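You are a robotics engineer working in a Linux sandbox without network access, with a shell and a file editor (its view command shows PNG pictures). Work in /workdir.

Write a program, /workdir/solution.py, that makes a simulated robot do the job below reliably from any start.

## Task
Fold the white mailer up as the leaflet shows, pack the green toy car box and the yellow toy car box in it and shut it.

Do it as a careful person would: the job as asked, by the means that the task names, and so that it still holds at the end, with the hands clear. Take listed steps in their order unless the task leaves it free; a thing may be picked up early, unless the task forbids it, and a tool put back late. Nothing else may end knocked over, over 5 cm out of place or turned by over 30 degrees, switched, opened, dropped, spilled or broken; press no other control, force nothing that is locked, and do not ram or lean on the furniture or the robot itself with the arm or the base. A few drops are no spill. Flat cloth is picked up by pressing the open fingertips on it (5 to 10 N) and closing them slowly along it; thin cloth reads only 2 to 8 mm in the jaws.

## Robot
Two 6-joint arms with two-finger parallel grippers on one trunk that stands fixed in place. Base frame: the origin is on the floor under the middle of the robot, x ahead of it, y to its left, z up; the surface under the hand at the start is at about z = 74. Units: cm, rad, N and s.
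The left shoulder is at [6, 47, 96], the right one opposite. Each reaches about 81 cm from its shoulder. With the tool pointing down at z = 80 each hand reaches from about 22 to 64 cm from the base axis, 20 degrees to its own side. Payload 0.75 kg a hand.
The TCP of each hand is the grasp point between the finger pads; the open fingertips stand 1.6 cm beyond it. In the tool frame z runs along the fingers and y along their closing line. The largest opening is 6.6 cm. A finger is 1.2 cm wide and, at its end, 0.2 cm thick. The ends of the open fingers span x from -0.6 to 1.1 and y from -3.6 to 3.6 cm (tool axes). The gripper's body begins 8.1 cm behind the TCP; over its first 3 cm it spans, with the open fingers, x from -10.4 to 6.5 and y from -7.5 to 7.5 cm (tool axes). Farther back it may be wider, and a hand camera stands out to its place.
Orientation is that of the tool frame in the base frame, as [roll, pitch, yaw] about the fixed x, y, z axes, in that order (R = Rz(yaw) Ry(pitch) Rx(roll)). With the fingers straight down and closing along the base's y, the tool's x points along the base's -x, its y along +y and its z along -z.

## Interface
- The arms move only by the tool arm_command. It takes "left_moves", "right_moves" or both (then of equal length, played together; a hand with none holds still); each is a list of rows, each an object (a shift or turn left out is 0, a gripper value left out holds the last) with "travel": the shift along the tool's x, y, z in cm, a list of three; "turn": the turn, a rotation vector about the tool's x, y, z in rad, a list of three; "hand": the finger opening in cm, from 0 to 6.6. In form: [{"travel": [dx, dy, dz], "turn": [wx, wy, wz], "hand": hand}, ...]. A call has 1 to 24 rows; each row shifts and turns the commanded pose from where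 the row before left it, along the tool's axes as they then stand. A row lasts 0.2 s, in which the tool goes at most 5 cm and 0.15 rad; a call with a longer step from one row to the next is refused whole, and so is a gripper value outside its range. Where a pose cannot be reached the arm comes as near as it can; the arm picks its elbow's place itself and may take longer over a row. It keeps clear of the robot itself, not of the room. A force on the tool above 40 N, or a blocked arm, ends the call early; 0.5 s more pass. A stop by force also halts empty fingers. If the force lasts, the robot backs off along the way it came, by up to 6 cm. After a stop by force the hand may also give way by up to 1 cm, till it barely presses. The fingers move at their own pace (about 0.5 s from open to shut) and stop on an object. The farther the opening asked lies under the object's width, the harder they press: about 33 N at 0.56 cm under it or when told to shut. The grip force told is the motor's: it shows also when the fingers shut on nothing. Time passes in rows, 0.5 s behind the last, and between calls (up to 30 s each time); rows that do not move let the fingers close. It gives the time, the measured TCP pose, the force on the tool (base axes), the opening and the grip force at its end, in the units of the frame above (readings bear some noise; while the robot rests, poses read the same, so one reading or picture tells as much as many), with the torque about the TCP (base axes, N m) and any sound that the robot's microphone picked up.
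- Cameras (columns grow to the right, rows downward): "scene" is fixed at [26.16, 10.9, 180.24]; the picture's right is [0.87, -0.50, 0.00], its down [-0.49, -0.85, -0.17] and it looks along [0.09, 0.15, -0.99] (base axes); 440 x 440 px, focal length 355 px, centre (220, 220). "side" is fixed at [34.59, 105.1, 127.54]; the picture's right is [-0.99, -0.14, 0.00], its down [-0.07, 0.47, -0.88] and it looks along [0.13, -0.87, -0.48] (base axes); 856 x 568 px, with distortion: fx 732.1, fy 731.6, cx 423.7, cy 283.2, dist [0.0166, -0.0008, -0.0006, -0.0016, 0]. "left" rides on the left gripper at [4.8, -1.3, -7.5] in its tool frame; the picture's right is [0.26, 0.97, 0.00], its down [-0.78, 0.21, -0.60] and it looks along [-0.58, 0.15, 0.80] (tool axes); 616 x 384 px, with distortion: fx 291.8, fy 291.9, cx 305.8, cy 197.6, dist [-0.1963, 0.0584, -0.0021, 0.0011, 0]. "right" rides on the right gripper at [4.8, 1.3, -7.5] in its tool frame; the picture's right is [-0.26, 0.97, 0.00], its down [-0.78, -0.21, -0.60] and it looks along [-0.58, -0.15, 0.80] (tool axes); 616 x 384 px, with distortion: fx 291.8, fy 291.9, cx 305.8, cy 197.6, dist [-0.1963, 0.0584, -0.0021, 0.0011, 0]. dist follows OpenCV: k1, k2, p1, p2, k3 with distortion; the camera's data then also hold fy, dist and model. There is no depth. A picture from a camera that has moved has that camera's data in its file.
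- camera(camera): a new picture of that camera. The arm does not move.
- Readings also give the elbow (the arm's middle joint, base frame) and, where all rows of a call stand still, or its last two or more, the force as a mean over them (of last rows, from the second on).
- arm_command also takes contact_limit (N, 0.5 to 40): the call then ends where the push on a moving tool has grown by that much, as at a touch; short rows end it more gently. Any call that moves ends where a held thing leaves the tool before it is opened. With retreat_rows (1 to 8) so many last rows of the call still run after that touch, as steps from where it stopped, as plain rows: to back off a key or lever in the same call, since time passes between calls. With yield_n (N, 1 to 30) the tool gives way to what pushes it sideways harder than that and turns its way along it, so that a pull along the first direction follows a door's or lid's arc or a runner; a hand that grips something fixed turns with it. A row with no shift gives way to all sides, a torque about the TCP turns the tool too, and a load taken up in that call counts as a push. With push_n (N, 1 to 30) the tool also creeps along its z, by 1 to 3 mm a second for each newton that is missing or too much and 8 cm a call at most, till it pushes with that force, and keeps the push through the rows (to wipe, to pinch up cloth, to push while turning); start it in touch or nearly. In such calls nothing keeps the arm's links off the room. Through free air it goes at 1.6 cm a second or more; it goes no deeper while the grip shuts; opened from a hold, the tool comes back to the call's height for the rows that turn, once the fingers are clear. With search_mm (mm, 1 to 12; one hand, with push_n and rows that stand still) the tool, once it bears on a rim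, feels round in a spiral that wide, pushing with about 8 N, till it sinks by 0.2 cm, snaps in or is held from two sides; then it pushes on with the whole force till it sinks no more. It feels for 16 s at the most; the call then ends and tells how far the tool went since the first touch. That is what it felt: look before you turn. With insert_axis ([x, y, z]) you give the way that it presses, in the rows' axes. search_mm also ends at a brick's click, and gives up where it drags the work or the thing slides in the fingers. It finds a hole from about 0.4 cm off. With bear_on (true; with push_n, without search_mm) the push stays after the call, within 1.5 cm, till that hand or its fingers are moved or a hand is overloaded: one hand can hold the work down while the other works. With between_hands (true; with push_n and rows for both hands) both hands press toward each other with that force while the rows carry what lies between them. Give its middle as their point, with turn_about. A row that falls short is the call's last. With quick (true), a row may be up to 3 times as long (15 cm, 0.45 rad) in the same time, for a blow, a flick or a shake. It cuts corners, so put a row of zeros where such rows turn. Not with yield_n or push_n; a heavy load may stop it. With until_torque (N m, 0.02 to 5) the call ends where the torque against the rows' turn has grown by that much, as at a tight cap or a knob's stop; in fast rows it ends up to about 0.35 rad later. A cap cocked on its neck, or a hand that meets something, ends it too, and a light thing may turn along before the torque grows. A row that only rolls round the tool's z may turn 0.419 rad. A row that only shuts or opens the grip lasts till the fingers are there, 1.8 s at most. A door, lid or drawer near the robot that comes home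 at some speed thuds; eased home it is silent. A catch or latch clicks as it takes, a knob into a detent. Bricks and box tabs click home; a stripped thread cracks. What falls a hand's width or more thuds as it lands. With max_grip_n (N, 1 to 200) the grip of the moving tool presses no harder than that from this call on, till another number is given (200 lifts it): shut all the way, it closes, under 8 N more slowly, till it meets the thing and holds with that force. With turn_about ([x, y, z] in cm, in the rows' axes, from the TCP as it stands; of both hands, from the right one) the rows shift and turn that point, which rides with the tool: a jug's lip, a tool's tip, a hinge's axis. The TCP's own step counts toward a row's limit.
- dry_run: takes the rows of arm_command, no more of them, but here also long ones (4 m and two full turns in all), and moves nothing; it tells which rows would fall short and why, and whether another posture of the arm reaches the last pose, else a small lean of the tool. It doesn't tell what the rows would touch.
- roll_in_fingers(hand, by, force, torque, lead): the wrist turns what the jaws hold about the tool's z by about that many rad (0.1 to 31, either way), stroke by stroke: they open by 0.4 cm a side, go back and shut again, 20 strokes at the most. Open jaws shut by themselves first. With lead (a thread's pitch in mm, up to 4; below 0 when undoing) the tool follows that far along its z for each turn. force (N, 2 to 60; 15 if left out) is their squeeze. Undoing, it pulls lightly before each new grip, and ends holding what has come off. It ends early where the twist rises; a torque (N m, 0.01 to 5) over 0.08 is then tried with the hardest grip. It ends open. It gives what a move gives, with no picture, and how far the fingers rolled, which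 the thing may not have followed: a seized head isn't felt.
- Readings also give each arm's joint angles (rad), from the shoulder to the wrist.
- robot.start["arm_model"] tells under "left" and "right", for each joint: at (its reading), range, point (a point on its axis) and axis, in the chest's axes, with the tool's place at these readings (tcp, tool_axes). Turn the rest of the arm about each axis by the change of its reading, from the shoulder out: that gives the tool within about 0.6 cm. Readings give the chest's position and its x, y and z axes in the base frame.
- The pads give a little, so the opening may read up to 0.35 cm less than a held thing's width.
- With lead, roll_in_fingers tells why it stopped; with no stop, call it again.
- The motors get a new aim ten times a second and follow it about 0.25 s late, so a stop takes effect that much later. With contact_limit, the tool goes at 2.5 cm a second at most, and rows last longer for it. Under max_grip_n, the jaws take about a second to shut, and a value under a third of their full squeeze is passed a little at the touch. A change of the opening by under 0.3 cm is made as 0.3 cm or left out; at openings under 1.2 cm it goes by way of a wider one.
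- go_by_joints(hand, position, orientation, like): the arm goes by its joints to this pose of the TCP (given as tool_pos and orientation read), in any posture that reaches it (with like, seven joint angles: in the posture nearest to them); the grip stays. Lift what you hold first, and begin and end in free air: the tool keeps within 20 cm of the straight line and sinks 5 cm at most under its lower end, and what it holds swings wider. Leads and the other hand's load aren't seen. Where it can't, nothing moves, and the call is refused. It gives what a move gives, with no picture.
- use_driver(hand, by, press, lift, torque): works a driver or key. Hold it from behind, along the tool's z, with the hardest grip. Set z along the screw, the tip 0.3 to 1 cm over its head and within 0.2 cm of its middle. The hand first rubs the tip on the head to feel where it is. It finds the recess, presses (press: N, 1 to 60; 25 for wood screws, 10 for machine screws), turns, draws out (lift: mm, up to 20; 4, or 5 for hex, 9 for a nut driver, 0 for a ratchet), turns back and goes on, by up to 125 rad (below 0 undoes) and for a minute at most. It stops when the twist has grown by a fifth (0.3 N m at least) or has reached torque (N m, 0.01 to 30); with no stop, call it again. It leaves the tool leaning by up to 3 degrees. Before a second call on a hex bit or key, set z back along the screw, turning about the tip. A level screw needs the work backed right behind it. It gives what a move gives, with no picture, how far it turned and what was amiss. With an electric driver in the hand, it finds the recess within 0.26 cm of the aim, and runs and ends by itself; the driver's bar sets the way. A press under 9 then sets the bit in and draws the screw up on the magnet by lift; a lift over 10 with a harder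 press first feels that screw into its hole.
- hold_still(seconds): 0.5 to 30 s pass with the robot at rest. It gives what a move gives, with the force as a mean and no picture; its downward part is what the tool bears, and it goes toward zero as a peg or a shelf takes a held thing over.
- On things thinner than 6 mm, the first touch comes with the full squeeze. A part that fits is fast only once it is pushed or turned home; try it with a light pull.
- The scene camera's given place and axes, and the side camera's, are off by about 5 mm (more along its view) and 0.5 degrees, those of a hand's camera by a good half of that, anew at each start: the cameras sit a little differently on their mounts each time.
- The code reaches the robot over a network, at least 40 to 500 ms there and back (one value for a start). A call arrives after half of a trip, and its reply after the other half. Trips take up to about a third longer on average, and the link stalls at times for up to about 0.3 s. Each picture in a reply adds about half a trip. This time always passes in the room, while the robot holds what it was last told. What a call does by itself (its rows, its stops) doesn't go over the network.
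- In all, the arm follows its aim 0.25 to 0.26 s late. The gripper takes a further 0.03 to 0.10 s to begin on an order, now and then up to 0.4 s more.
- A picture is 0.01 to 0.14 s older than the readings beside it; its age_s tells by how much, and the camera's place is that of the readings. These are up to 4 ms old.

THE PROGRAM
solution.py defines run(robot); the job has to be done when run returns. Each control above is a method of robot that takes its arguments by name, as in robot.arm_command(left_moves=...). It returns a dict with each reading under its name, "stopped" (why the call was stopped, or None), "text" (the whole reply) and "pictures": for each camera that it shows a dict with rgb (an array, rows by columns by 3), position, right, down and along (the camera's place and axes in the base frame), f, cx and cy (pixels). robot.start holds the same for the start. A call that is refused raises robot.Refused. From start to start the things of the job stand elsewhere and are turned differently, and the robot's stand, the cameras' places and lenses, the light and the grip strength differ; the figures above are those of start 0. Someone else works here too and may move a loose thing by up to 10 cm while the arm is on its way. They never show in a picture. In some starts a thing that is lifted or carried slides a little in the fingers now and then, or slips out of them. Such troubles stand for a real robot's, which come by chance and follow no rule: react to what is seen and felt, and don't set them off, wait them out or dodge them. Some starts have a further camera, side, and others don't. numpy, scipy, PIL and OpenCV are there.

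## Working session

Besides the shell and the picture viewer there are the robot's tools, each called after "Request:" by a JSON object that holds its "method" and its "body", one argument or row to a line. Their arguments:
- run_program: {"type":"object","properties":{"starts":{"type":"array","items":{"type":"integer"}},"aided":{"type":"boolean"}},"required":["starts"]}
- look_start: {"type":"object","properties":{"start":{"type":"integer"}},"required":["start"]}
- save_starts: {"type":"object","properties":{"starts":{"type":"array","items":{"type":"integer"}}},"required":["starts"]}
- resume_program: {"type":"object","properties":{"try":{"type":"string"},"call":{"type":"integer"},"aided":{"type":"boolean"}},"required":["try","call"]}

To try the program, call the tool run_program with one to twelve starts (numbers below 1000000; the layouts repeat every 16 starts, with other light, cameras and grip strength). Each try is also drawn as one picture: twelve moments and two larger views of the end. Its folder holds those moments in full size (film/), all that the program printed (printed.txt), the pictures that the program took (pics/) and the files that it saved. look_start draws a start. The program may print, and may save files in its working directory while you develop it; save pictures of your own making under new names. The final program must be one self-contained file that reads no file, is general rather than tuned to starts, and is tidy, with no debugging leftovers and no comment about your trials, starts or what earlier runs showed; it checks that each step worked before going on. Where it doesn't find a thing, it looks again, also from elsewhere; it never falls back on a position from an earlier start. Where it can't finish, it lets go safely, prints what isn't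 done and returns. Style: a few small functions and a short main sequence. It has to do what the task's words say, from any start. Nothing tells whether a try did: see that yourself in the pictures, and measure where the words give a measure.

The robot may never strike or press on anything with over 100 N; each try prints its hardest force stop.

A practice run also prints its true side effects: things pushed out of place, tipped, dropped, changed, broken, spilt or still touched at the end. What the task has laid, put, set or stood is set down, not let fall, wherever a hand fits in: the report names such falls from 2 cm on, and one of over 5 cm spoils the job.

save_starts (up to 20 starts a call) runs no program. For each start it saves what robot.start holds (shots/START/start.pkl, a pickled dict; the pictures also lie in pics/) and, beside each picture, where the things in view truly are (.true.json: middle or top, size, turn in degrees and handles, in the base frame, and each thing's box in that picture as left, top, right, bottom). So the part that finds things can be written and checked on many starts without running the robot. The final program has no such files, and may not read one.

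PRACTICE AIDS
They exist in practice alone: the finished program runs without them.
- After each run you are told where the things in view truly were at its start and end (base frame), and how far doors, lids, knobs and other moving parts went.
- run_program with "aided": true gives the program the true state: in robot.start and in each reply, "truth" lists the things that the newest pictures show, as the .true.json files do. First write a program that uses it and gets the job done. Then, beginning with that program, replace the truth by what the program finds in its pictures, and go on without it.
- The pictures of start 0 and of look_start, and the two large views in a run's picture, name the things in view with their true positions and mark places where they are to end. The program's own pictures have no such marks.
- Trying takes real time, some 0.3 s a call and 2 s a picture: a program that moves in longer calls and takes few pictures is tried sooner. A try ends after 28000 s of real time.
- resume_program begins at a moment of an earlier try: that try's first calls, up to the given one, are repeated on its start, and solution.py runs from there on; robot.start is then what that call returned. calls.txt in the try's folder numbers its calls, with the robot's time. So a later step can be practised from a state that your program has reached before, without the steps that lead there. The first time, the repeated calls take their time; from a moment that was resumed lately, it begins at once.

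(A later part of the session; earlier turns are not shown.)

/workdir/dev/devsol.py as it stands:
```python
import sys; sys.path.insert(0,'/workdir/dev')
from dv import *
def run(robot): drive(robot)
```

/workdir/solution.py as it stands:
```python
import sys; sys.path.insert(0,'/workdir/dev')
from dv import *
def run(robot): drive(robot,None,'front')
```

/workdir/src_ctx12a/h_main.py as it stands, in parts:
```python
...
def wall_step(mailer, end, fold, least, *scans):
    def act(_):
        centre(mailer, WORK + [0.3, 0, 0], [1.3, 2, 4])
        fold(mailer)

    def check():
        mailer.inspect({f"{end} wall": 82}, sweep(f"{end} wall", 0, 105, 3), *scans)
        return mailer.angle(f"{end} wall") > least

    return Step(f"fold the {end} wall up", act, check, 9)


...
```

Request:
{"method": "run_program", "body": {
  "starts": [47,32,33],
  "aided": true
}}

```text
start 47: the program ran to its end; ended at 386 s after 162 calls; force stops 0; side effects: none; picture: runs/066_start47/film.png
truly, at the start (base frame, cm): white mailer middle [33.2, 21.7, 74.1], turned -116.0 degrees; green toy car box middle [27.2, 47.6, 74.9], turned 12.0 degrees; white mailer inside top [33.5, 21.5, 74.3], turned -116.0 degrees; yellow toy car box middle [37.9, -6.8, 74.9], turned -40.0 degrees; white mailer right inner wall middle [25.1, 4.9, 74.1], turned to 0.0 degrees (shut 90.0, open 0.0); white mailer right wall top middle [26.6, 7.9, 74.1], turned to 0.0 degrees (shut 90.0, open 0.0); white mailer right outer wall middle [28.0, 10.9, 74.1], turned to -0.0 degrees (shut 90.0, open 0.0); white mailer right back ear middle [36.0, 8.3, 74.1], turned to 0.0 degrees (shut 90.0, open 0.0); white mailer right front ear middle [21.0, 15.5, 74.1], turned to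 -0.0 degrees (shut 90.0, open 0.0); white mailer right lid wing middle [44.0, 5.5, 74.1], turned to 0.0 degrees (shut 90.0, open 0.0); white mailer back wall middle [40.8, 18.0, 74.1], turned to -0.0 degrees (shut 90.0, open 0.0); white mailer front wall middle [25.6, 25.3, 74.1], turned to 0.0 degrees (shut 90.0, open 0.0); white mailer lid middle [48.3, 14.4, 74.1], turned to -0.0 degrees (shut 90.0, open 0.0); white mailer left front ear middle [30.4, 35.1, 74.1], turned to -0.0 degrees (shut 90.0, open 0.0); white mailer left inner wall middle [41.2, 38.5, 74.1], turned to 0.0 degrees (shut 90.0, open 0.0); white mailer left wall top middle [39.8, 35.5, 74.1], turned to 0.0 degrees (shut 90.0, open 0.0)
truly, at the end (base frame, cm): white mailer middle [37.7, 5.4, 74.1], turned -90.0 degrees; green toy car box middle [27.2, 47.6, 74.9], turned 12.0 degrees; white mailer inside top [38.1, 5.4, 74.3], turned -90.0 degrees; yellow toy car box middle [51.2, -24.8, 74.9], turned -10.0 degrees; white mailer left inner wall middle [37.7, 24.0, 74.2], turned to 0.0 degrees (shut 90.0, open 0.0); white mailer right inner wall middle [37.8, -13.2, 74.2], turned to -0.0 degrees (shut 90.0, open 0.0); white mailer left wall top middle [37.7, 20.7, 74.2], turned to 0.3 degrees (shut 90.0, open 0.0); white mailer right wall top middle [37.8, -9.9, 74.2], turned to 0.4 degrees (shut 90.0, open 0.0); white mailer left outer wall middle [37.7, 17.3, 74.2], turned to 0.0 degrees (shut 90.0, open 0.0); white mailer right outer wall middle [37.8, -6.5, 74.2], turned to 0.0 degrees (shut 90.0, open 0.0); white mailer left front ear middle [30.7, 15.8, 76.9], turned to -36.5 degrees (shut 90.0, open 0.0); white mailer right front ear middle [30.7, -5.0, 76.9], turned to -36.5 degrees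 (shut 90.0, open 0.0); white mailer left back ear middle [46.0, 16.3, 74.2], turned to 0.1 degrees (shut 90.0, open 0.0); white mailer right back ear middle [46.1, -5.5, 74.2], turned to 0.0 degrees (shut 90.0, open 0.0); basket hoop middle [33.5, -38.5, 74.8], turned -90.0 degrees; white mailer left lid wing middle [54.5, 15.3, 74.2], turned to 0.0 degrees (shut 90.0, open 0.0)
truly, parts that move: white mailer right inner wall turns from 90 (shut) to 0 (open) degrees: 0 at the start, 0 to 0 on the way, -0 at the end; white mailer right wall top turns from 90 (shut) to 0 (open) degrees: 0 at the start, 0 to 0.5 on the way, 0.4 at the end; white mailer right outer wall turns from 90 (shut) to 0 (open) degrees: -0 at the start, -0 to 0.1 on the way, 0 at the end; white mailer right back ear turns from 90 (shut) to 0 (open) degrees: 0 at the start, 0 to 0 on the way, 0 at the end; white mailer right front ear turns from 90 (shut) to 0 (open) degrees: -0 at the start, -74.3 to -0 on the way, -36.5 at the end; white mailer right lid wing turns from 90 (shut) to 0 (open) degrees: 0 at the start, 0 to 0 on the way, 0 at the end; white mailer back wall turns from 90 (shut) to 0 (open) degrees: -0 at the start, -0 to -0 on the way, 0 at the end; white mailer front wall turns from 90 (shut) to 0 (open) degrees: 0 at the start, 0 to 159.6 on the way, 85.3 at the end

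start 32: the program ran to its end; ended at 458 s after 208 calls; force stops 0; side effects: none; picture: runs/066_start32/film.png
truly, at the start (base frame, cm): white mailer middle [40.4, 23.9, 74.1], turned -54.0 degrees; green toy car box middle [39.7, 47.3, 74.9], turned 12.0 degrees; white mailer inside top [40.7, 24.2, 74.3], turned -54.0 degrees; yellow toy car box middle [40.3, -9.4, 74.9], turned 18.0 degrees; white mailer right front ear middle [40.1, 10.2, 74.1], turned to -0.0 degrees (shut 90.0, open 0.0); white mailer front wall middle [33.6, 18.9, 74.1], turned to 0.0 degrees (shut 90.0, open 0.0); white mailer left wall top middle [31.3, 36.2, 74.1], turned to 0.0 degrees (shut 90.0, open 0.0); white mailer left inner wall middle [29.3, 38.9, 74.1], turned to 0.0 degrees (shut 90.0, open 0.0); white mailer left outer wall middle [33.3, 33.5, 74.1], turned to -0.0 degrees (shut 90.0, open 0.0); white mailer left back ear middle [40.6, 37.6, 74.1], turned to 0.0 degrees (shut 90.0, open 0.0); white mailer left front ear middle [27.2, 27.8, 74.1], turned to -0.0 degrees (shut 90.0, open 0.0); white mailer right outer wall middle [47.4, 14.3, 74.1], turned to -0.0 degrees (shut 90.0, open 0.0); white mailer right wall top middle [49.4, 11.6, 74.1], turned to 0.0 degrees (shut 90.0, open 0.0); white mailer right inner wall middle [51.4, 8.9, 74.1], turned to 0.0 degrees (shut 90.0, open 0.0); white mailer left lid wing middle [48.0, 41.9, 74.1], turned to 0.0 degrees (shut 90.0, open 0.0); white mailer back wall middle [47.2, 29.0, 74.1], turned to -0.0 degrees (shut 90.0, open 0.0)
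truly, at the end (base frame, cm): white mailer middle [38.7, 4.1, 74.2], turned -88.0 degrees; green toy car box middle [39.7, 47.3, 74.9], turned 12.0 degrees; white mailer inside top [39.1, 4.1, 74.3], turned -88.0 degrees; yellow toy car box middle [51.4, -25.1, 74.9], turned -10.0 degrees; white mailer right inner wall middle [39.4, -14.5, 74.2], turned to -0.0 degrees (shut 90.0, open 0.0); white mailer left inner wall middle [37.9, 22.7, 74.2], turned to 0.1 degrees (shut 90.0, open 0.0); white mailer right wall top middle [39.3, -11.2, 74.2], turned to 0.3 degrees (shut 90.0, open 0.0); white mailer left wall top middle [38.1, 19.4, 74.2], turned to 0.4 degrees (shut 90.0, open 0.0); white mailer right front ear middle [32.0, -6.6, 76.9], turned to -35.7 degrees (shut 90.0, open 0.0); white mailer right outer wall middle [39.2, -7.8, 74.2], turned to 0.0 degrees (shut 90.0, open 0.0); white mailer left outer wall middle [38.2, 16.0, 74.2], turned to 0.0 degrees (shut 90.0, open 0.0); white mailer left front ear middle [31.2, 14.3, 76.9], turned to -35.7 degrees (shut 90.0, open 0.0); white mailer left back ear middle [46.6, 15.3, 74.2], turned to 0.2 degrees (shut 90.0, open 0.0); white mailer right back ear middle [47.4, -6.4, 74.2], turned to 0.1 degrees (shut 90.0, open 0.0); basket hoop middle [33.5, -38.5, 74.8], turned -90.0 degrees; white mailer left lid wing middle [55.1, 14.7, 74.2], turned to 0.0 degrees (shut 90.0, open 0.0)
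truly, parts that move: white mailer right front ear turns from 90 (shut) to 0 (open) degrees: -0 at the start, -73.9 to -0 on the way, -35.7 at the end; white mailer front wall turns from 90 (shut) to 0 (open) degrees: 0 at the start, 0 to 159.6 on the way, 83.9 at the end; white mailer left wall top turns from 90 (shut) to 0 (open) degrees: 0 at the start, 0 to 0.5 on the way, 0.4 at the end; white mailer left inner wall turns from 90 (shut) to 0 (open) degrees: 0 at the start, 0 to 0.1 on the way, 0.1 at the end; white mailer left outer wall turns from 90 (shut) to 0 (open) degrees: -0 at the start, -0 to 0.2 on the way, 0 at the end; white mailer left back ear turns from 90 (shut) to 0 (open) degrees: 0 at the start, 0 to 0.2 on the way, 0.2 at the end; white mailer left front ear turns from 90 (shut) to 0 (open) degrees: -0 at the start, -73.9 to -0 on the way, -35.7 at the end; white mailer right outer wall turns from 90 (shut) to 0 (open) degrees: -0 at the start, -0 to 0.1 on the way, 0 at the end

start 33: the program ran to its end; ended at 386 s after 150 calls; force stops 0; side effects: none; picture: runs/066_start33/film.png
truly, at the start (base frame, cm): white mailer middle [35.4, 20.0, 74.1], turned -120.0 degrees; green toy car box middle [44.7, 44.7, 74.9], turned 2.0 degrees; white mailer inside top [35.7, 19.8, 74.3], turned -120.0 degrees; yellow toy car box middle [40.4, -9.4, 74.9], turned -13.0 degrees; white mailer right inner wall middle [26.0, 3.9, 74.1], turned to 0.0 degrees (shut 90.0, open 0.0); white mailer right wall top middle [27.7, 6.8, 74.1], turned to 0.0 degrees (shut 90.0, open 0.0); white mailer right outer wall middle [29.4, 9.7, 74.1], turned to -0.0 degrees (shut 90.0, open 0.0); white mailer right back ear middle [37.1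, 6.5, 74.1], turned to 0.0 degrees (shut 90.0, open 0.0); white mailer left front ear middle [33.6, 33.6, 74.1], turned to -0.0 degrees (shut 90.0, open 0.0); white mailer right front ear middle [22.7, 14.8, 74.1], turned to -0.0 degrees (shut 90.0, open 0.0); white mailer left wall top middle [43.1, 33.2, 74.1], turned to 0.0 degrees (shut 90.0, open 0.0); white mailer left outer wall middle [41.4, 30.3, 74.1], turned to -0.0 degrees (shut 90.0, open 0.0); white mailer left inner wall middle [44.7, 36.1, 74.1], turned to 0.0 degrees (shut 90.0, open 0.0); white mailer right lid wing middle [44.9, 3.0, 74.1], turned to 0.0 degrees (shut 90.0, open 0.0); white mailer front wall middle [28.1, 24.3, 74.1], turned to 0.0 degrees (shut 90.0, open 0.0); white mailer back wall middle [42.7, 15.8, 74.1], turned to -0.0 degrees (shut 90.0, open 0.0)
truly, at the end (base frame, cm): white mailer middle [37.2, 5.4, 74.2], turned -90.0 degrees; green toy car box middle [44.7, 44.7, 74.9], turned 2.0 degrees; white mailer inside top [37.6, 5.4, 74.3], turned -90.0 degrees; yellow toy car box middle [50.1, -25.6, 74.9], turned -10.0 degrees; white mailer left inner wall middle [37.1, 24.0, 74.2], turned to 0.0 degrees (shut 90.0, open 0.0); white mailer right inner wall middle [37.2, -13.2, 74.2], turned to -0.0 degrees (shut 90.0, open 0.0); white mailer left wall top middle [37.1, 20.7, 74.2], turned to 0.2 degrees (shut 90.0, open 0.0); white mailer right wall top middle [37.2, -9.9, 74.2], turned to 0.4 degrees (shut 90.0, open 0.0); white mailer left outer wall middle [37.2, 17.3, 74.2], turned to 0.0 degrees (shut 90.0, open 0.0); white mailer left front ear middle [30.2, 15.8, 77.0], turned to -36.1 degrees (shut 90.0, open 0.0); white mailer right outer wall middle [37.2,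 -6.5, 74.2], turned to 0.0 degrees (shut 90.0, open 0.0); white mailer right front ear middle [30.3, -5.0, 77.0], turned to -36.1 degrees (shut 90.0, open 0.0); white mailer left back ear middle [45.5, 16.3, 74.2], turned to 0.1 degrees (shut 90.0, open 0.0); white mailer right back ear middle [45.5, -5.4, 74.2], turned to 0.1 degrees (shut 90.0, open 0.0); basket hoop middle [33.5, -38.5, 74.8], turned -90.0 degrees; white mailer left lid wing middle [53.9, 15.4, 74.2], turned to 0.0 degrees (shut 90.0, open 0.0)
truly, parts that move: white mailer right inner wall turns from 90 (shut) to 0 (open) degrees: 0 at the start, 0 to 0 on the way, -0 at the end; white mailer right wall top turns from 90 (shut) to 0 (open) degrees: 0 at the start, 0 to 0.4 on the way, 0.4 at the end; white mailer right outer wall turns from 90 (shut) to 0 (open) degrees: -0 at the start, -0 to 0.1 on the way, 0 at the end; white mailer right back ear turns from 90 (shut) to 0 (open) degrees: 0 at the start, 0 to 0.1 on the way, 0.1 at the end; white mailer left front ear turns from 90 (shut) to 0 (open) degrees: -0 at the start, -70.4 to -0 on the way, -36.1 at the end; white mailer right front ear turns from 90 (shut) to 0 (open) degrees: -0 at the start, -70.4 to -0 on the way, -36.1 at the end; white mailer left wall top turns from 90 (shut) to 0 (open) degrees: 0 at the start, 0 to 0.2 on the way, 0.2 at the end; white mailer left outer wall turns from 90 (shut) to 0 (open) degrees: -0 at the start, -0 to 0.1 on the way, 0 at the end
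```

```bash
cd /workdir; cp solution_065.py solution.py; python dev/summ.py 066 | cut -c1-400; python dev/flk2.py '06[46]' fw; python dev/flk.py '0[56]' | grep fw | grep -o '\[[^]]*\]=[0-9-]*' | awk '{print $3,$4,$5}' | sort -t a -k2 -n | tr '\n' ';'
```

```text
066_start32 <survey1 21> <parkg 31> <parky 50> <fetch 96> <survey2 134> flick fw0/0 
  the wall's edge slipped off the finger B152 fold_front_wall:96
  [37.6 6.1 -85] [38.1 4.4 -90] [-0.3 0.5 0.4] flick fw14/0 [38.7 4.1 -88] [-0.3 0.5 0.8] lfe-36 fw84 rfe-36 <front 208>
066_start33 <survey1 21> <parkg 24> <parky 45> <fetch 79> <survey2 117> flick fw14/0 [37.2 5.4 -90] [0.7 -0.2 0.1] lfe-36 fw87 rfe-36 <front 150>
066_start47 <survey1 21> <parkg 24> <parky 45> <fetch 91> <survey2 129> flick fw10/0 [37.7 5.4 -90] lfe-36 fw85 rfe-36 <front 162>
6633  132 a37 z 1.02 0.10 0.14 e0.15 s-4.0 F0[ 9. -3.  8.] F[  9. -18.   6.] lean10 roll-1 dt1.3 n2 off[-0. -0.  0.  1. -1.  4.]
6647  144 a38 z 0.40 0.28 0.33 e0.14 s-4.0 F0[ 2.  0. 14.] F[  8. -17.   6.] lean10 roll-1 dt1.1 n2 off[ 1. -0. -0. -2. -1. -2.]
6410  131 a38 z 0.75 0.28 0.28 e0.23 s-4.0 F0[ 4. -2.  8.] F[  7. -18.   8.] lean10 roll-1 dt1.3 n2 off[ 1. -0.  0. -4.  1. -0.]
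645   156 a40 z 0.80 0.03 0.06 e0.13 s-4.2 F0[ 5. -3.  7.] F[ 12. -22.   9.] lean10 roll-1 dt1.1 n2 off[ 1.  0. -0. -4.  1. -2.]
6632  190 a40 z 0.74 0.09 0.09 e0.24 s-4.1 F0[ 5. -3. 10.] F[  9. -22.   7.] lean10 roll-1 dt1.1 n2 off[ 0.  0. -0.  0.  1. -1.]
6418  146 a42 z 0.62 0.24 0.23 e0.34 s-4.1 F0[ 7. -3. 11.] F[  7. -20.   8.] lean10 roll-1 dt1.1 n2 off[-1. -0.  0.  5. -1.  4.]
6420  145 a42 z 0.98 0.23 0.26 e0.29 s-4.0 F0[ 4. -2.  9.] F[ 10. -20.   6.] lean9 roll-0 dt1.2 n2 off[-0. -0. -0. -1.  2. -1.]
6413  147 a42 z 0.86 0.11 0.13 e0.27 s-3.9 F0[-0.  1.  9.] F[  6. -18.   3.] lean10 roll-1 dt0.9 n2 off[-0. -0.  0.  1.  0. -1.]
6422  202 a49 z 0.60 0.16 0.15 e-0.02 s-4.1 F0[ 8. -3. 11.] F[  1. -18.   6.] lean10 roll-0 dt1.1 n2 off[-1. -0. -0.  4. -1.  5.]
643   148 a56 z 0.75 0.22 0.21 e0.24 s-4.1 F0[ 2. -1. 10.] F[  9. -20.   9.] lean9 roll-1 dt1.0 n2 off[ 0.  0. -0. -2.  1. -1.]
6632  149 a83 z 0.57 0.08 0.10 e0.19 s-3.9 F0[ 2. -0.  9.] F[  5. -18.   6.] lean9 roll-0 dt1.0 n2 off[ 0.  0. -0.  0.  1. -1.]
6422  158 a84 z 0.81 0.17 0.16 e0.13 s-4.0 F0[ 0.  0. 10.] F[ 10. -21.   7.] lean10 roll-0 dt1.2 n2 off[-1. -0. -0.  4. -1.  5.]
r-0.9 a25 s-0.9]=9;r-0.3 a36 s-0.3]=19;r-0.3 a37 s-0.4]=13;r-0.5 a37 s-0.6]=12;r-0.9 a37 s-0.8]=14;r-0.5 a38 s-0.2]=17;r-0.6 a39 s-0.7]=12;r-0.2 a40 s-0.3]=16;r-0.2 a40 s-0.4]=15;r-0.3 a41 s-0.4]=15;r-0.4 a41 s-0.5]=14;r-0.5 a41 s-0.6]=0;r-0.1 a42 s-0.2]=17;r-0.2 a42 s-0.3]=15;r-0.2 a44 s-0.4]=16;r-0.2 a44 s-0.4]=16;r-0.5 a44 s-0.5]=15;r-0.6 a44 s-0.7]=14;r-0.6 a44 s-0.7]=14;r-0.6 a45 s-0.6]=17;r-0.8 a47 s-0.4]=10;r-0.7 a48 s-0.4]=21;r-1.2 a58 s-0.8]=10;r-1.8 a83 s-1.3]=0;r-1.5 a84 s-1.2]=4;r-1.8 a85 s-1.5]=4;r-2.0 a87 s-1.9]=2;r-1.9 a92 s-2.3]=1;r-2.2 a92 s-1.9]=0;Traceback (most recent call last):
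  File "/workdir/dev/flk.py", line 4, in <module>
    name=run.split('/')[-1]; st=pickle.load(open(glob.glob(run+'/state/*.pkl')[0],'rb'))
                                                 ~~~~~~~~~~~~~~~~~~~~~~~~~~~~~^^^
IndexError: list index out of range
```

```bash
cd /workdir; ls runs/065_start47; sed -n 135,150p runs/065_start47/calls.txt | cut -c1-260; ls runs/065_start47/pics | wc -l
```

```text
calls.txt
film
film.png
pics
printed.txt
solution.py
135 331.0 s arm_command
136 331.3 s camera
137 331.6 s camera
138 337.9 s arm_command
139 340.4 s arm_command
140 340.7 s camera
141 341.2 s camera
142 347.6 s arm_command
143 350.6 s arm_command
144 350.8 s camera
145 351.2 s camera
146 357.1 s arm_command
147 357.5 s camera
148 360.5 s arm_command
149 360.7 s camera
150 365.4 s arm_command
278
```

```bash
cd /workdir; sed -i 's/return Step(f"fold the {end} wall up", act, check, 9)/return Step(f"fold the {end} wall up", act, check, 14)/' src/h_main.py; grep -n "act, check, 14" src/h_main.py; cp dev/devsol.py solution.py
```

```text
76:    return Step(f"fold the {end} wall up", act, check, 14)
```

Request:
{"method": "run_program", "body": {
  "starts": [40,41,42,43,44,46,48,49,55,61],
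  "aided": true
}}

```text
start 40: the program ran to its end; ended at 1498 s after 671 calls; force stops 0; side effects: none; picture: runs/067_start40/film.png
truly, at the start (base frame, cm): white mailer middle [38.4, 18.1, 74.1], turned -68.0 degrees; green toy car box middle [29.3, 42.7, 74.9], turned 19.0 degrees; white mailer inside top [38.8, 18.3, 74.3], turned -68.0 degrees; yellow toy car box middle [33.1, -3.0, 74.9], turned -9.0 degrees; white mailer right front ear middle [34.9, 4.9, 74.1], turned to -0.0 degrees (shut 90.0, open 0.0); white mailer front wall middle [30.6, 15.0, 74.1], turned to 0.0 degrees (shut 90.0, open 0.0); white mailer right outer wall middle [42.9, 7.1, 74.1], turned to -0.0 degrees (shut 90.0, open 0.0); white mailer right wall top middle [44.2, 4.0, 74.1], turned to 0.0 degrees (shut 90.0, open 0.0); white mailer right inner wall middle [45.5, 0.9, 74.1], turned to 0.0 degrees (shut 90.0, open 0.0); white mailer left front ear middle [26.6, 25.1, 74.1], turned to -0.0 degrees (shut 90.0, open 0.0); white mailer left inner wall middle [31.4, 35.4, 74.1], turned to 0.0 degrees (shut 90.0, open 0.0); white mailer right back ear middle [50.2, 11.2, 74.1], turned to 0.0 degrees (shut 90.0, open 0.0); white mailer left wall top middle [32.6, 32.3, 74.1], turned to 0.0 degrees (shut 90.0, open 0.0); white mailer back wall middle [46.3, 21.4, 74.1], turned to -0.0 degrees (shut 90.0, open 0.0); white mailer left outer wall middle [33.9, 29.2, 74.1], turned to -0.0 degrees (shut 90.0, open 0.0); white mailer left back ear middle [42.0, 31.4, 74.1], turned to 0.0 degrees (shut 90.0, open 0.0)
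truly, at the end (base frame, cm): white mailer middle [37.0, 2.2, 74.1], turned -90.0 degrees; green toy car box middle [37.5, 5.2, 75.2], turned 180.0 degrees; white mailer inside top [37.4, 2.2, 74.3], turned -90.0 degrees; yellow toy car box middle [37.7, -0.3, 75.2], turned -179.0 degrees; white mailer right wall top middle [37.1, -6.3, 80.2], turned to 93.0 degrees (shut 90.0, open 0.0); white mailer right outer wall middle [37.1, -6.6, 77.2], turned to 89.6 degrees (shut 90.0, open 0.0); white mailer right lid wing middle [37.2, -5.5, 77.8], turned to 89.0 degrees (shut 90.0, open 0.0); white mailer right inner wall middle [37.1, -5.9, 77.2], turned to 86.4 degrees (shut 90.0, open 0.0); white mailer right back ear middle [40.0, -6.3, 77.0], turned to 89.5 degrees (shut 90.0, open 0.0); white mailer right front ear middle [34.0, -6.3, 77.1], turned to 89.5 degrees (shut 90.0, open 0.0); white mailer left wall top middle [37.0, 10.8, 80.2], turned to 93.5 degrees (shut 90.0, open 0.0); white mailer left outer wall middle [37.0, 11.1, 77.2], turned to 89.6 degrees (shut 90.0, open 0.0); white mailer left back ear middle [39.9, 10.8, 77.0], turned to 89.5 degrees (shut 90.0, open 0.0); white mailer left inner wall middle [37.0, 10.4, 77.2], turned to 85.9 degrees (shut 90.0, open 0.0); white mailer left front ear middle [33.9, 10.7, 77.1], turned to 89.5 degrees (shut 90.0, open 0.0); white mailer left lid wing middle [37.1, 10.0, 77.8], turned to 89.0 degrees (shut 90.0, open 0.0)
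truly, parts that move: white mailer right front ear turns from 90 (shut) to 0 (open) degrees: -0 at the start, -76.5 to 172 on the way, 89.5 at the end; white mailer front wall turns from 90 (shut) to 0 (open) degrees: 0 at the start, 0 to 160.8 on the way, 89.3 at the end; white mailer right outer wall turns from 90 (shut) to 0 (open) degrees: -0 at the start, -0 to 90.6 on the way, 89.6 at the end; white mailer right wall top turns from 90 (shut) to 0 (open) degrees: 0 at the start, 0 to 95 on the way, 93 at the end; white mailer right inner wall turns from 90 (shut) to 0 (open) degrees: 0 at the start, 0 to 109.2 on the way, 86.4 at the end; white mailer left front ear turns from 90 (shut) to 0 (open) degrees: -0 at the start, -76.5 to 171.4 on the way, 89.5 at the end; white mailer left inner wall turns from 90 (shut) to 0 (open) degrees: 0 at the start, 0 to 99.8 on the way, 85.9 at the end; white mailer right back ear turns from 90 (shut) to 0 (open) degrees: 0 at the start, -47.3 to 172 on the way, 89.5 at the end

start 41: the program ran to its end; ended at 1492 s after 750 calls; force stops 0; side effects: none; picture: runs/067_start41/film.png
truly, at the start (base frame, cm): white mailer middle [36.3, 21.0, 74.1], turned -75.0 degrees; green toy car box middle [50.2, 45.0, 74.9], turned -1.0 degrees; white mailer inside top [36.7, 21.1, 74.3], turned -75.0 degrees; yellow toy car box middle [34.0, -10.2, 74.9], turned -29.0 degrees; white mailer right front ear middle [31.2, 8.3, 74.1], turned to -0.0 degrees (shut 90.0, open 0.0); white mailer right inner wall middle [41.3, 3.1, 74.1], turned to 0.0 degrees (shut 90.0, open 0.0); white mailer right wall top middle [40.4, 6.3, 74.1], turned to 0.0 degrees (shut 90.0, open 0.0); white mailer right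 outer wall middle [39.5, 9.5, 74.1], turned to -0.0 degrees (shut 90.0, open 0.0); white mailer front wall middle [28.2, 18.7, 74.1], turned to 0.0 degrees (shut 90.0, open 0.0); white mailer left inner wall middle [31.4, 38.9, 74.1], turned to 0.0 degrees (shut 90.0, open 0.0); white mailer left back ear middle [41.4, 33.7, 74.1], turned to 0.0 degrees (shut 90.0, open 0.0); white mailer left wall top middle [32.2, 35.7, 74.1], turned to 0.0 degrees (shut 90.0, open 0.0); white mailer left outer wall middle [33.2, 32.5, 74.1], turned to -0.0 degrees (shut 90.0, open 0.0); white mailer left lid wing middle [49.8, 35.0, 74.1], turned to 0.0 degrees (shut 90.0, open 0.0); white mailer right back ear middle [47.2, 12.7, 74.1], turned to 0.0 degrees (shut 90.0, open 0.0); white mailer left front ear middle [25.4, 29.3, 74.1], turned to -0.0 degrees (shut 90.0, open 0.0)
truly, at the end (base frame, cm): white mailer middle [36.6, -3.7, 74.1], turned -34.0 degrees; green toy car box middle [34.7, -1.4, 75.2], turned -124.0 degrees; white mailer inside top [36.8, -3.3, 74.3], turned -34.0 degrees; yellow toy car box middle [39.1, -5.1, 75.2], turned 56.0 degrees; white mailer tuck flap middle [38.5, -0.8, 91.8], turned to 68.7 degrees (shut 90.0, open 0.0); white mailer right lid wing middle [45.0, -5.2, 85.6], turned to 88.1 degrees (shut 90.0, open 0.0); white mailer right wall top middle [43.7, -8.5, 80.2], turned to 90.9 degrees (shut 90.0, open 0.0); white mailer right front ear middle [42.0, -10.9, 77.1], turned to 89.5 degrees (shut 90.0, open 0.0); white mailer front wall middle [33.6, -8.1, 77.2], turned to 90.0 degrees (shut 90.0, open 0.0); white mailer right outer wall middle [43.9, -8.6, 77.2], turned to 89.5 degrees (shut 90.0, open 0.0); white mailer right inner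 wall middle [43.3, -8.2, 77.2], turned to 88.4 degrees (shut 90.0, open 0.0); white mailer lid middle [39.8, 1.0, 85.5], turned to -2.0 degrees (shut 90.0, open 0.0); white mailer right back ear middle [45.4, -5.9, 77.1], turned to 89.5 degrees (shut 90.0, open 0.0); white mailer left lid wing middle [31.9, 3.7, 85.6], turned to 82.7 degrees (shut 90.0, open 0.0); basket hoop middle [33.5, -38.5, 74.8], turned -90.0 degrees; white mailer left wall top middle [29.5, 1.1, 80.2], turned to 92.7 degrees (shut 90.0, open 0.0)
truly, parts that move: white mailer right front ear turns from 90 (shut) to 0 (open) degrees: -0 at the start, -68.7 to 172 on the way, 89.5 at the end; white mailer right inner wall turns from 90 (shut) to 0 (open) degrees: 0 at the start, 0 to 109.4 on the way, 88.4 at the end; white mailer right wall top turns from 90 (shut) to 0 (open) degrees: 0 at the start, 0 to 92 on the way, 90.9 at the end; white mailer right outer wall turns from 90 (shut) to 0 (open) degrees: -0 at the start, -0 to 91 on the way, 89.5 at the end; white mailer front wall turns from 90 (shut) to 0 (open) degrees: 0 at the start, 0 to 158.4 on the way, 90 at the end; white mailer left inner wall turns from 90 (shut) to 0 (open) degrees: 0 at the start, 0 to 100.7 on the way, 86.6 at the end; white mailer left back ear turns from 90 (shut) to 0 (open) degrees: 0 at the start, -17.1 to 170.4 on the way, 89.5 at the end; white mailer left wall top turns from 90 (shut) to 0 (open) degrees: 0 at the start, 0 to 98.7 on the way, 92.7 at the end
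FAILED shut no success in 4 attempts

start 42: the program ran to its end; ended at 1409 s after 656 calls; force stops 0; side effects: none; picture: runs/067_start42/film.png
truly, at the start (base frame, cm): white mailer middle [37.5, 20.2, 74.1], turned -113.0 degrees; green toy car box middle [31.6, 41.8, 74.9], turned -13.0 degrees; white mailer inside top [37.9, 20.1, 74.3], turned -113.0 degrees; yellow toy car box middle [40.3, -11.3, 74.9], turned 17.0 degrees; white mailer right inner wall middle [30.2, 3.1, 74.1], turned to 0.0 degrees (shut 90.0, open 0.0); white mailer right wall top middle [31.5, 6.2, 74.1], turned to 0.0 degrees (shut 90.0, open 0.0); white mailer right outer wall middle [32.8, 9.3, 74.1], turned to -0.0 degrees (shut 90.0, open 0.0); white mailer right front ear middle [25.6, 13.5, 74.1], turned to -0.0 degrees (shut 90.0, open 0.0); white mailer right back ear middle [40.9, 7.0, 74.1], turned to 0.0 degrees (shut 90.0, open 0.0); white mailer right lid wing middle [49.0, 4.5, 74.1], turned to 0.0 degrees (shut 90.0, open 0.0); white mailer front wall middle [29.8, 23.5, 74.1], turned to 0.0 degrees (shut 90.0, open 0.0); white mailer back wall middle [45.3, 16.9, 74.1], turned to -0.0 degrees (shut 90.0, open 0.0); white mailer left front ear middle [34.2, 33.5, 74.1], turned to -0.0 degrees (shut 90.0, open 0.0); white mailer lid middle [52.9, 13.6, 74.1], turned to -0.0 degrees (shut 90.0, open 0.0); white mailer left outer wall middle [42.3, 31.2, 74.1], turned to -0.0 degrees (shut 90.0, open 0.0); white mailer left wall top middle [43.6, 34.3, 74.1], turned to 0.0 degrees (shut 90.0, open 0.0)
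truly, at the end (base frame, cm): white mailer middle [36.9, 2.0, 74.1], turned -88.0 degrees; green toy car box middle [37.2, 4.7, 75.2], turned -178.0 degrees; white mailer inside top [37.3, 2.0, 74.3], turned -88.0 degrees; yellow toy car box middle [37.5, -1.0, 75.2], turned 2.0 degrees; white mailer right wall top middle [37.2, -6.5, 80.2], turned to 92.8 degrees (shut 90.0, open 0.0); white mailer right outer wall middle [37.2, -6.9, 77.2], turned to 89.6 degrees (shut 90.0, open 0.0); white mailer right lid wing middle [37.3, -5.8, 77.8], turned to 89.0 degrees (shut 90.0, open 0.0); white mailer right inner wall middle [37.2, -6.2, 77.2], turned to 86.5 degrees (shut 90.0, open 0.0); white mailer right back ear middle [40.2, -6.4, 77.0], turned to 89.5 degrees (shut 90.0, open 0.0); white mailer right front ear middle [34.1, -6.7, 77.1], turned to 89.5 degrees (shut 90.0, open 0.0); white mailer left wall top middle [36.6, 10.5, 80.2], turned to 92.9 degrees (shut 90.0, open 0.0); white mailer left outer wall middle [36.6, 10.8, 77.2], turned to 89.6 degrees (shut 90.0, open 0.0); white mailer left back ear middle [39.5, 10.6, 77.0], turned to 89.5 degrees (shut 90.0, open 0.0); white mailer left inner wall middle [36.6, 10.1, 77.2], turned to 86.4 degrees (shut 90.0, open 0.0); white mailer left lid wing middle [36.7, 9.7, 77.8], turned to 89.0 degrees (shut 90.0, open 0.0); white mailer left front ear middle [33.5, 10.4, 77.1], turned to 89.5 degrees (shut 90.0, open 0.0)
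truly, parts that move: white mailer right inner wall turns from 90 (shut) to 0 (open) degrees: 0 at the start, -0.1 to 109.6 on the way, 86.5 at the end; white mailer right wall top turns from 90 (shut) to 0 (open) degrees: 0 at the start, 0 to 97.8 on the way, 92.8 at the end; white mailer right outer wall turns from 90 (shut) to 0 (open) degrees: -0 at the start, -0 to 90.5 on the way, 89.6 at the end; white mailer right front ear turns from 90 (shut) to 0 (open) degrees: -0 at the start, -74.2 to 172 on the way, 89.5 at the end; white mailer right back ear turns from 90 (shut) to 0 (open) degrees: 0 at the start, -47.1 to 172 on the way, 89.5 at the end; white mailer right lid wing turns from 90 (shut) to 0 (open) degrees: 0 at the start, 0 to 163.9 on the way, 89 at the end; white mailer front wall turns from 90 (shut) to 0 (open) degrees: 0 at the start, 0 to 159.6 on the way, 89.3 at the end; white mailer back wall turns from 90 (shut) to 0 (open) degrees: -0 at the start, -0 to 140.4 on the way, 91.1 at the end

start 43: the program ran to its end; ended at 1592 s after 754 calls; force stops 0; side effects: none; picture: runs/067_start43/film.png
truly, at the start (base frame, cm): white mailer middle [32.8, 22.4, 74.1], turned -107.0 degrees; green toy car box middle [50.4, 40.2, 74.9], turned -40.0 degrees; white mailer inside top [33.2, 22.3, 74.3], turned -107.0 degrees; yellow toy car box middle [38.1, -3.4, 74.9], turned 28.0 degrees; white mailer right inner wall middle [27.5, 4.5, 74.1], turned to 0.0 degrees (shut 90.0, open 0.0); white mailer right wall top middle [28.4, 7.7, 74.1], turned to 0.0 degrees (shut 90.0, open 0.0); white mailer right outer wall middle [29.4, 11.0, 74.1], turned to -0.0 degrees (shut 90.0, open 0.0); white mailer right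 back ear middle [37.7, 9.6, 74.1], turned to 0.0 degrees (shut 90.0, open 0.0); white mailer right front ear middle [21.7, 14.3, 74.1], turned to -0.0 degrees (shut 90.0, open 0.0); white mailer left inner wall middle [38.1, 40.2, 74.1], turned to 0.0 degrees (shut 90.0, open 0.0); white mailer left wall top middle [37.2, 37.0, 74.1], turned to 0.0 degrees (shut 90.0, open 0.0); white mailer left outer wall middle [36.2, 33.8, 74.1], turned to -0.0 degrees (shut 90.0, open 0.0); white mailer right lid wing middle [46.0, 8.1, 74.1], turned to 0.0 degrees (shut 90.0, open 0.0); white mailer left back ear middle [43.9, 30.4, 74.1], turned to 0.0 degrees (shut 90.0, open 0.0); white mailer left front ear middle [27.9, 35.2, 74.1], turned to -0.0 degrees (shut 90.0, open 0.0); white mailer back wall middle [40.9, 20.0, 74.1], turned to -0.0 degrees (shut 90.0, open 0.0)
truly, at the end (base frame, cm): white mailer middle [37.1, 2.8, 74.1], turned -88.0 degrees; green toy car box middle [37.9, 5.4, 75.2], turned -178.0 degrees; white mailer inside top [37.5, 2.8, 74.3], turned -88.0 degrees; yellow toy car box middle [37.9, 0.3, 75.2], turned 3.0 degrees; white mailer right wall top middle [37.3, -5.7, 80.3], turned to 88.9 degrees (shut 90.0, open 0.0); white mailer right outer wall middle [37.3, -6.0, 77.2], turned to 89.5 degrees (shut 90.0, open 0.0); white mailer right inner wall middle [37.3, -5.3, 77.3], turned to 90.5 degrees (shut 90.0, open 0.0); white mailer right lid wing middle [37.4, -4.9, 77.8], turned to 89.0 degrees (shut 90.0, open 0.0); white mailer right back ear middle [40.3, -5.6, 77.0], turned to 89.5 degrees (shut 90.0, open 0.0); white mailer right front ear middle [34.2, -5.8, 77.1], turned to 89.5 degrees (shut 90.0, open 0.0); white mailer left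 wall top middle [36.8, 11.3, 80.2], turned to 92.9 degrees (shut 90.0, open 0.0); white mailer left outer wall middle [36.8, 11.7, 77.2], turned to 89.6 degrees (shut 90.0, open 0.0); white mailer left back ear middle [39.8, 11.4, 77.0], turned to 89.5 degrees (shut 90.0, open 0.0); white mailer left inner wall middle [36.9, 11.0, 77.2], turned to 86.4 degrees (shut 90.0, open 0.0); white mailer left lid wing middle [37.0, 10.6, 77.8], turned to 89.0 degrees (shut 90.0, open 0.0); white mailer left front ear middle [33.8, 11.3, 77.1], turned to 89.5 degrees (shut 90.0, open 0.0)
truly, parts that move: white mailer right inner wall turns from 90 (shut) to 0 (open) degrees: 0 at the start, -0.1 to 109.4 on the way, 90.5 at the end; white mailer right wall top turns from 90 (shut) to 0 (open) degrees: 0 at the start, 0 to 98.5 on the way, 88.9 at the end; white mailer right outer wall turns from 90 (shut) to 0 (open) degrees: -0 at the start, -0 to 90.6 on the way, 89.5 at the end; white mailer right back ear turns from 90 (shut) to 0 (open) degrees: 0 at the start, -46.9 to 172 on the way, 89.5 at the end; white mailer right front ear turns from 90 (shut) to 0 (open) degrees: -0 at the start, -76 to 172 on the way, 89.5 at the end; white mailer left inner wall turns from 90 (shut) to 0 (open) degrees: 0 at the start, 0 to 99.6 on the way, 86.4 at the end; white mailer left wall top turns from 90 (shut) to 0 (open) degrees: 0 at the start, 0 to 98.9 on the way, 92.9 at the end; white mailer left outer wall turns from 90 (shut) to 0 (open) degrees: -0 at the start, -0.1 to 90.5 on the way, 89.6 at the end

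start 44: the program ran to its end; ended at 1382 s after 698 calls; force stops 1, the hardest at 40 N; side effects: none; picture: runs/067_start44/film.png
truly, at the start (base frame, cm): white mailer middle [35.6, 16.8, 74.1], turned -121.0 degrees; green toy car box middle [32.7, 40.5, 74.9], turned -11.0 degrees; white mailer inside top [36.0, 16.6, 74.3], turned -121.0 degrees; yellow toy car box middle [32.9, -7.3, 74.9], turned 12.0 degrees; white mailer right inner wall middle [26.0, 0.9, 74.1], turned to 0.0 degrees (shut 90.0, open 0.0); white mailer right wall top middle [27.7, 3.7, 74.1], turned to 0.0 degrees (shut 90.0, open 0.0); white mailer right outer wall middle [29.5, 6.6, 74.1], turned to -0.0 degrees (shut 90.0, open 0.0); white mailer right back ear middle [37.1, 3.2, 74.1], turned to 0.0 degrees (shut 90.0, open 0.0); white mailer right front ear middle [22.9, 11.8, 74.1], turned to -0.0 degrees (shut 90.0, open 0.0); white mailer right lid wing middle [44.9, -0.3, 74.1], turned to 0.0 degrees (shut 90.0, open 0.0); white mailer back wall middle [42.9, 12.5, 74.1], turned to -0.0 degrees (shut 90.0, open 0.0); white mailer left inner wall middle [45.3, 32.8, 74.1], turned to 0.0 degrees (shut 90.0, open 0.0); white mailer front wall middle [28.4, 21.2, 74.1], turned to 0.0 degrees (shut 90.0, open 0.0); white mailer left wall top middle [43.5, 29.9, 74.1], turned to 0.0 degrees (shut 90.0, open 0.0); white mailer left front ear middle [34.1, 30.4, 74.1], turned to -0.0 degrees (shut 90.0, open 0.0); white mailer lid middle [50.0, 8.2, 74.1], turned to -0.0 degrees (shut 90.0, open 0.0)
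truly, at the end (base frame, cm): white mailer middle [37.4, 1.8, 74.1], turned -86.0 degrees; green toy car box middle [37.5, 4.8, 75.2], turned -177.0 degrees; white mailer inside top [37.8, 1.9, 74.3], turned -86.0 degrees; yellow toy car box middle [38.2, -0.6, 75.2], turned -175.0 degrees; white mailer right wall top middle [38.0, -6.7, 80.2], turned to 92.7 degrees (shut 90.0, open 0.0); white mailer right outer wall middle [38.0, -7.0, 77.2], turned to 89.6 degrees (shut 90.0, open 0.0); white mailer right front ear middle [34.9, -6.9, 77.1], turned to 89.5 degrees (shut 90.0, open 0.0); white mailer right lid wing middle [38.0, -5.9, 77.8], turned to 89.0 degrees (shut 90.0, open 0.0); white mailer right inner wall middle [37.9, -6.3, 77.2], turned to 86.6 degrees (shut 90.0, open 0.0); white mailer right back ear middle [40.9, -6.5, 77.0], turned to 89.5 degrees (shut 90.0, open 0.0); white mailer left wall top middle [36.8, 10.3, 80.2], turned to 92.8 degrees (shut 90.0, open 0.0); white mailer left outer wall middle [36.7, 10.7, 77.2], turned to 89.6 degrees (shut 90.0, open 0.0); white mailer left back ear middle [39.7, 10.5, 77.0], turned to 89.5 degrees (shut 90.0, open 0.0); white mailer left inner wall middle [36.8, 9.9, 77.2], turned to 86.5 degrees (shut 90.0, open 0.0); white mailer left lid wing middle [36.9, 9.6, 77.8], turned to 89.0 degrees (shut 90.0, open 0.0); white mailer left front ear middle [33.7, 10.1, 77.1], turned to 89.5 degrees (shut 90.0, open 0.0)
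truly, parts that move: white mailer right inner wall turns from 90 (shut) to 0 (open) degrees: 0 at the start, -0.1 to 109.5 on the way, 86.6 at the end; white mailer right wall top turns from 90 (shut) to 0 (open) degrees: 0 at the start, 0 to 98.4 on the way, 92.7 at the end; white mailer right outer wall turns from 90 (shut) to 0 (open) degrees: -0 at the start, -0 to 90.6 on the way, 89.6 at the end; white mailer right back ear turns from 90 (shut) to 0 (open) degrees: 0 at the start, -47.7 to 172 on the way, 89.5 at the end; white mailer right front ear turns from 90 (shut) to 0 (open) degrees: -0 at the start, -73.4 to 172 on the way, 89.5 at the end; white mailer right lid wing turns from 90 (shut) to 0 (open) degrees: 0 at the start, 0 to 163.7 on the way, 89 at the end; white mailer back wall turns from 90 (shut) to 0 (open) degrees: -0 at the start, -0 to 142.5 on the way, 91 at the end; white mailer left inner wall turns from 90 (shut) to 0 (open) degrees: 0 at the start, 0 to 100.5 on the way, 86.5 at the end

start 46: the program ran to its end; ended at 1306 s after 640 calls; force stops 0; side effects: none; picture: runs/067_start46/film.png
truly, at the start (base frame, cm): white mailer middle [32.3, 14.4, 74.1], turned -96.0 degrees; green toy car box middle [49.6, 42.4, 74.9], turned -28.0 degrees; white mailer inside top [32.7, 14.4, 74.3], turned -96.0 degrees; yellow toy car box middle [38.9, -11.4, 74.9], turned 20.0 degrees; white mailer right wall top middle [30.6, -0.8, 74.1], turned to 0.0 degrees (shut 90.0, open 0.0); white mailer right inner wall middle [30.2, -4.1, 74.1], turned to 0.0 degrees (shut 90.0, open 0.0); white mailer right outer wall middle [31.0, 2.6, 74.1], turned to -0.0 degrees (shut 90.0, open 0.0); white mailer left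 inner wall middle [34.4, 32.9, 74.1], turned to 0.0 degrees (shut 90.0, open 0.0); white mailer left wall top middle [34.0, 29.6, 74.1], turned to 0.0 degrees (shut 90.0, open 0.0); white mailer right front ear middle [22.8, 4.6, 74.1], turned to -0.0 degrees (shut 90.0, open 0.0); white mailer left outer wall middle [33.6, 26.3, 74.1], turned to -0.0 degrees (shut 90.0, open 0.0); white mailer right back ear middle [39.3, 2.7, 74.1], turned to 0.0 degrees (shut 90.0, open 0.0); white mailer left back ear middle [41.8, 24.3, 74.1], turned to 0.0 degrees (shut 90.0, open 0.0); white mailer left front ear middle [25.2, 26.2, 74.1], turned to -0.0 degrees (shut 90.0, open 0.0); white mailer front wall middle [23.9, 15.4, 74.1], turned to 0.0 degrees (shut 90.0, open 0.0); white mailer right lid wing middle [47.8, 2.7, 74.1], turned to 0.0 degrees (shut 90.0, open 0.0)
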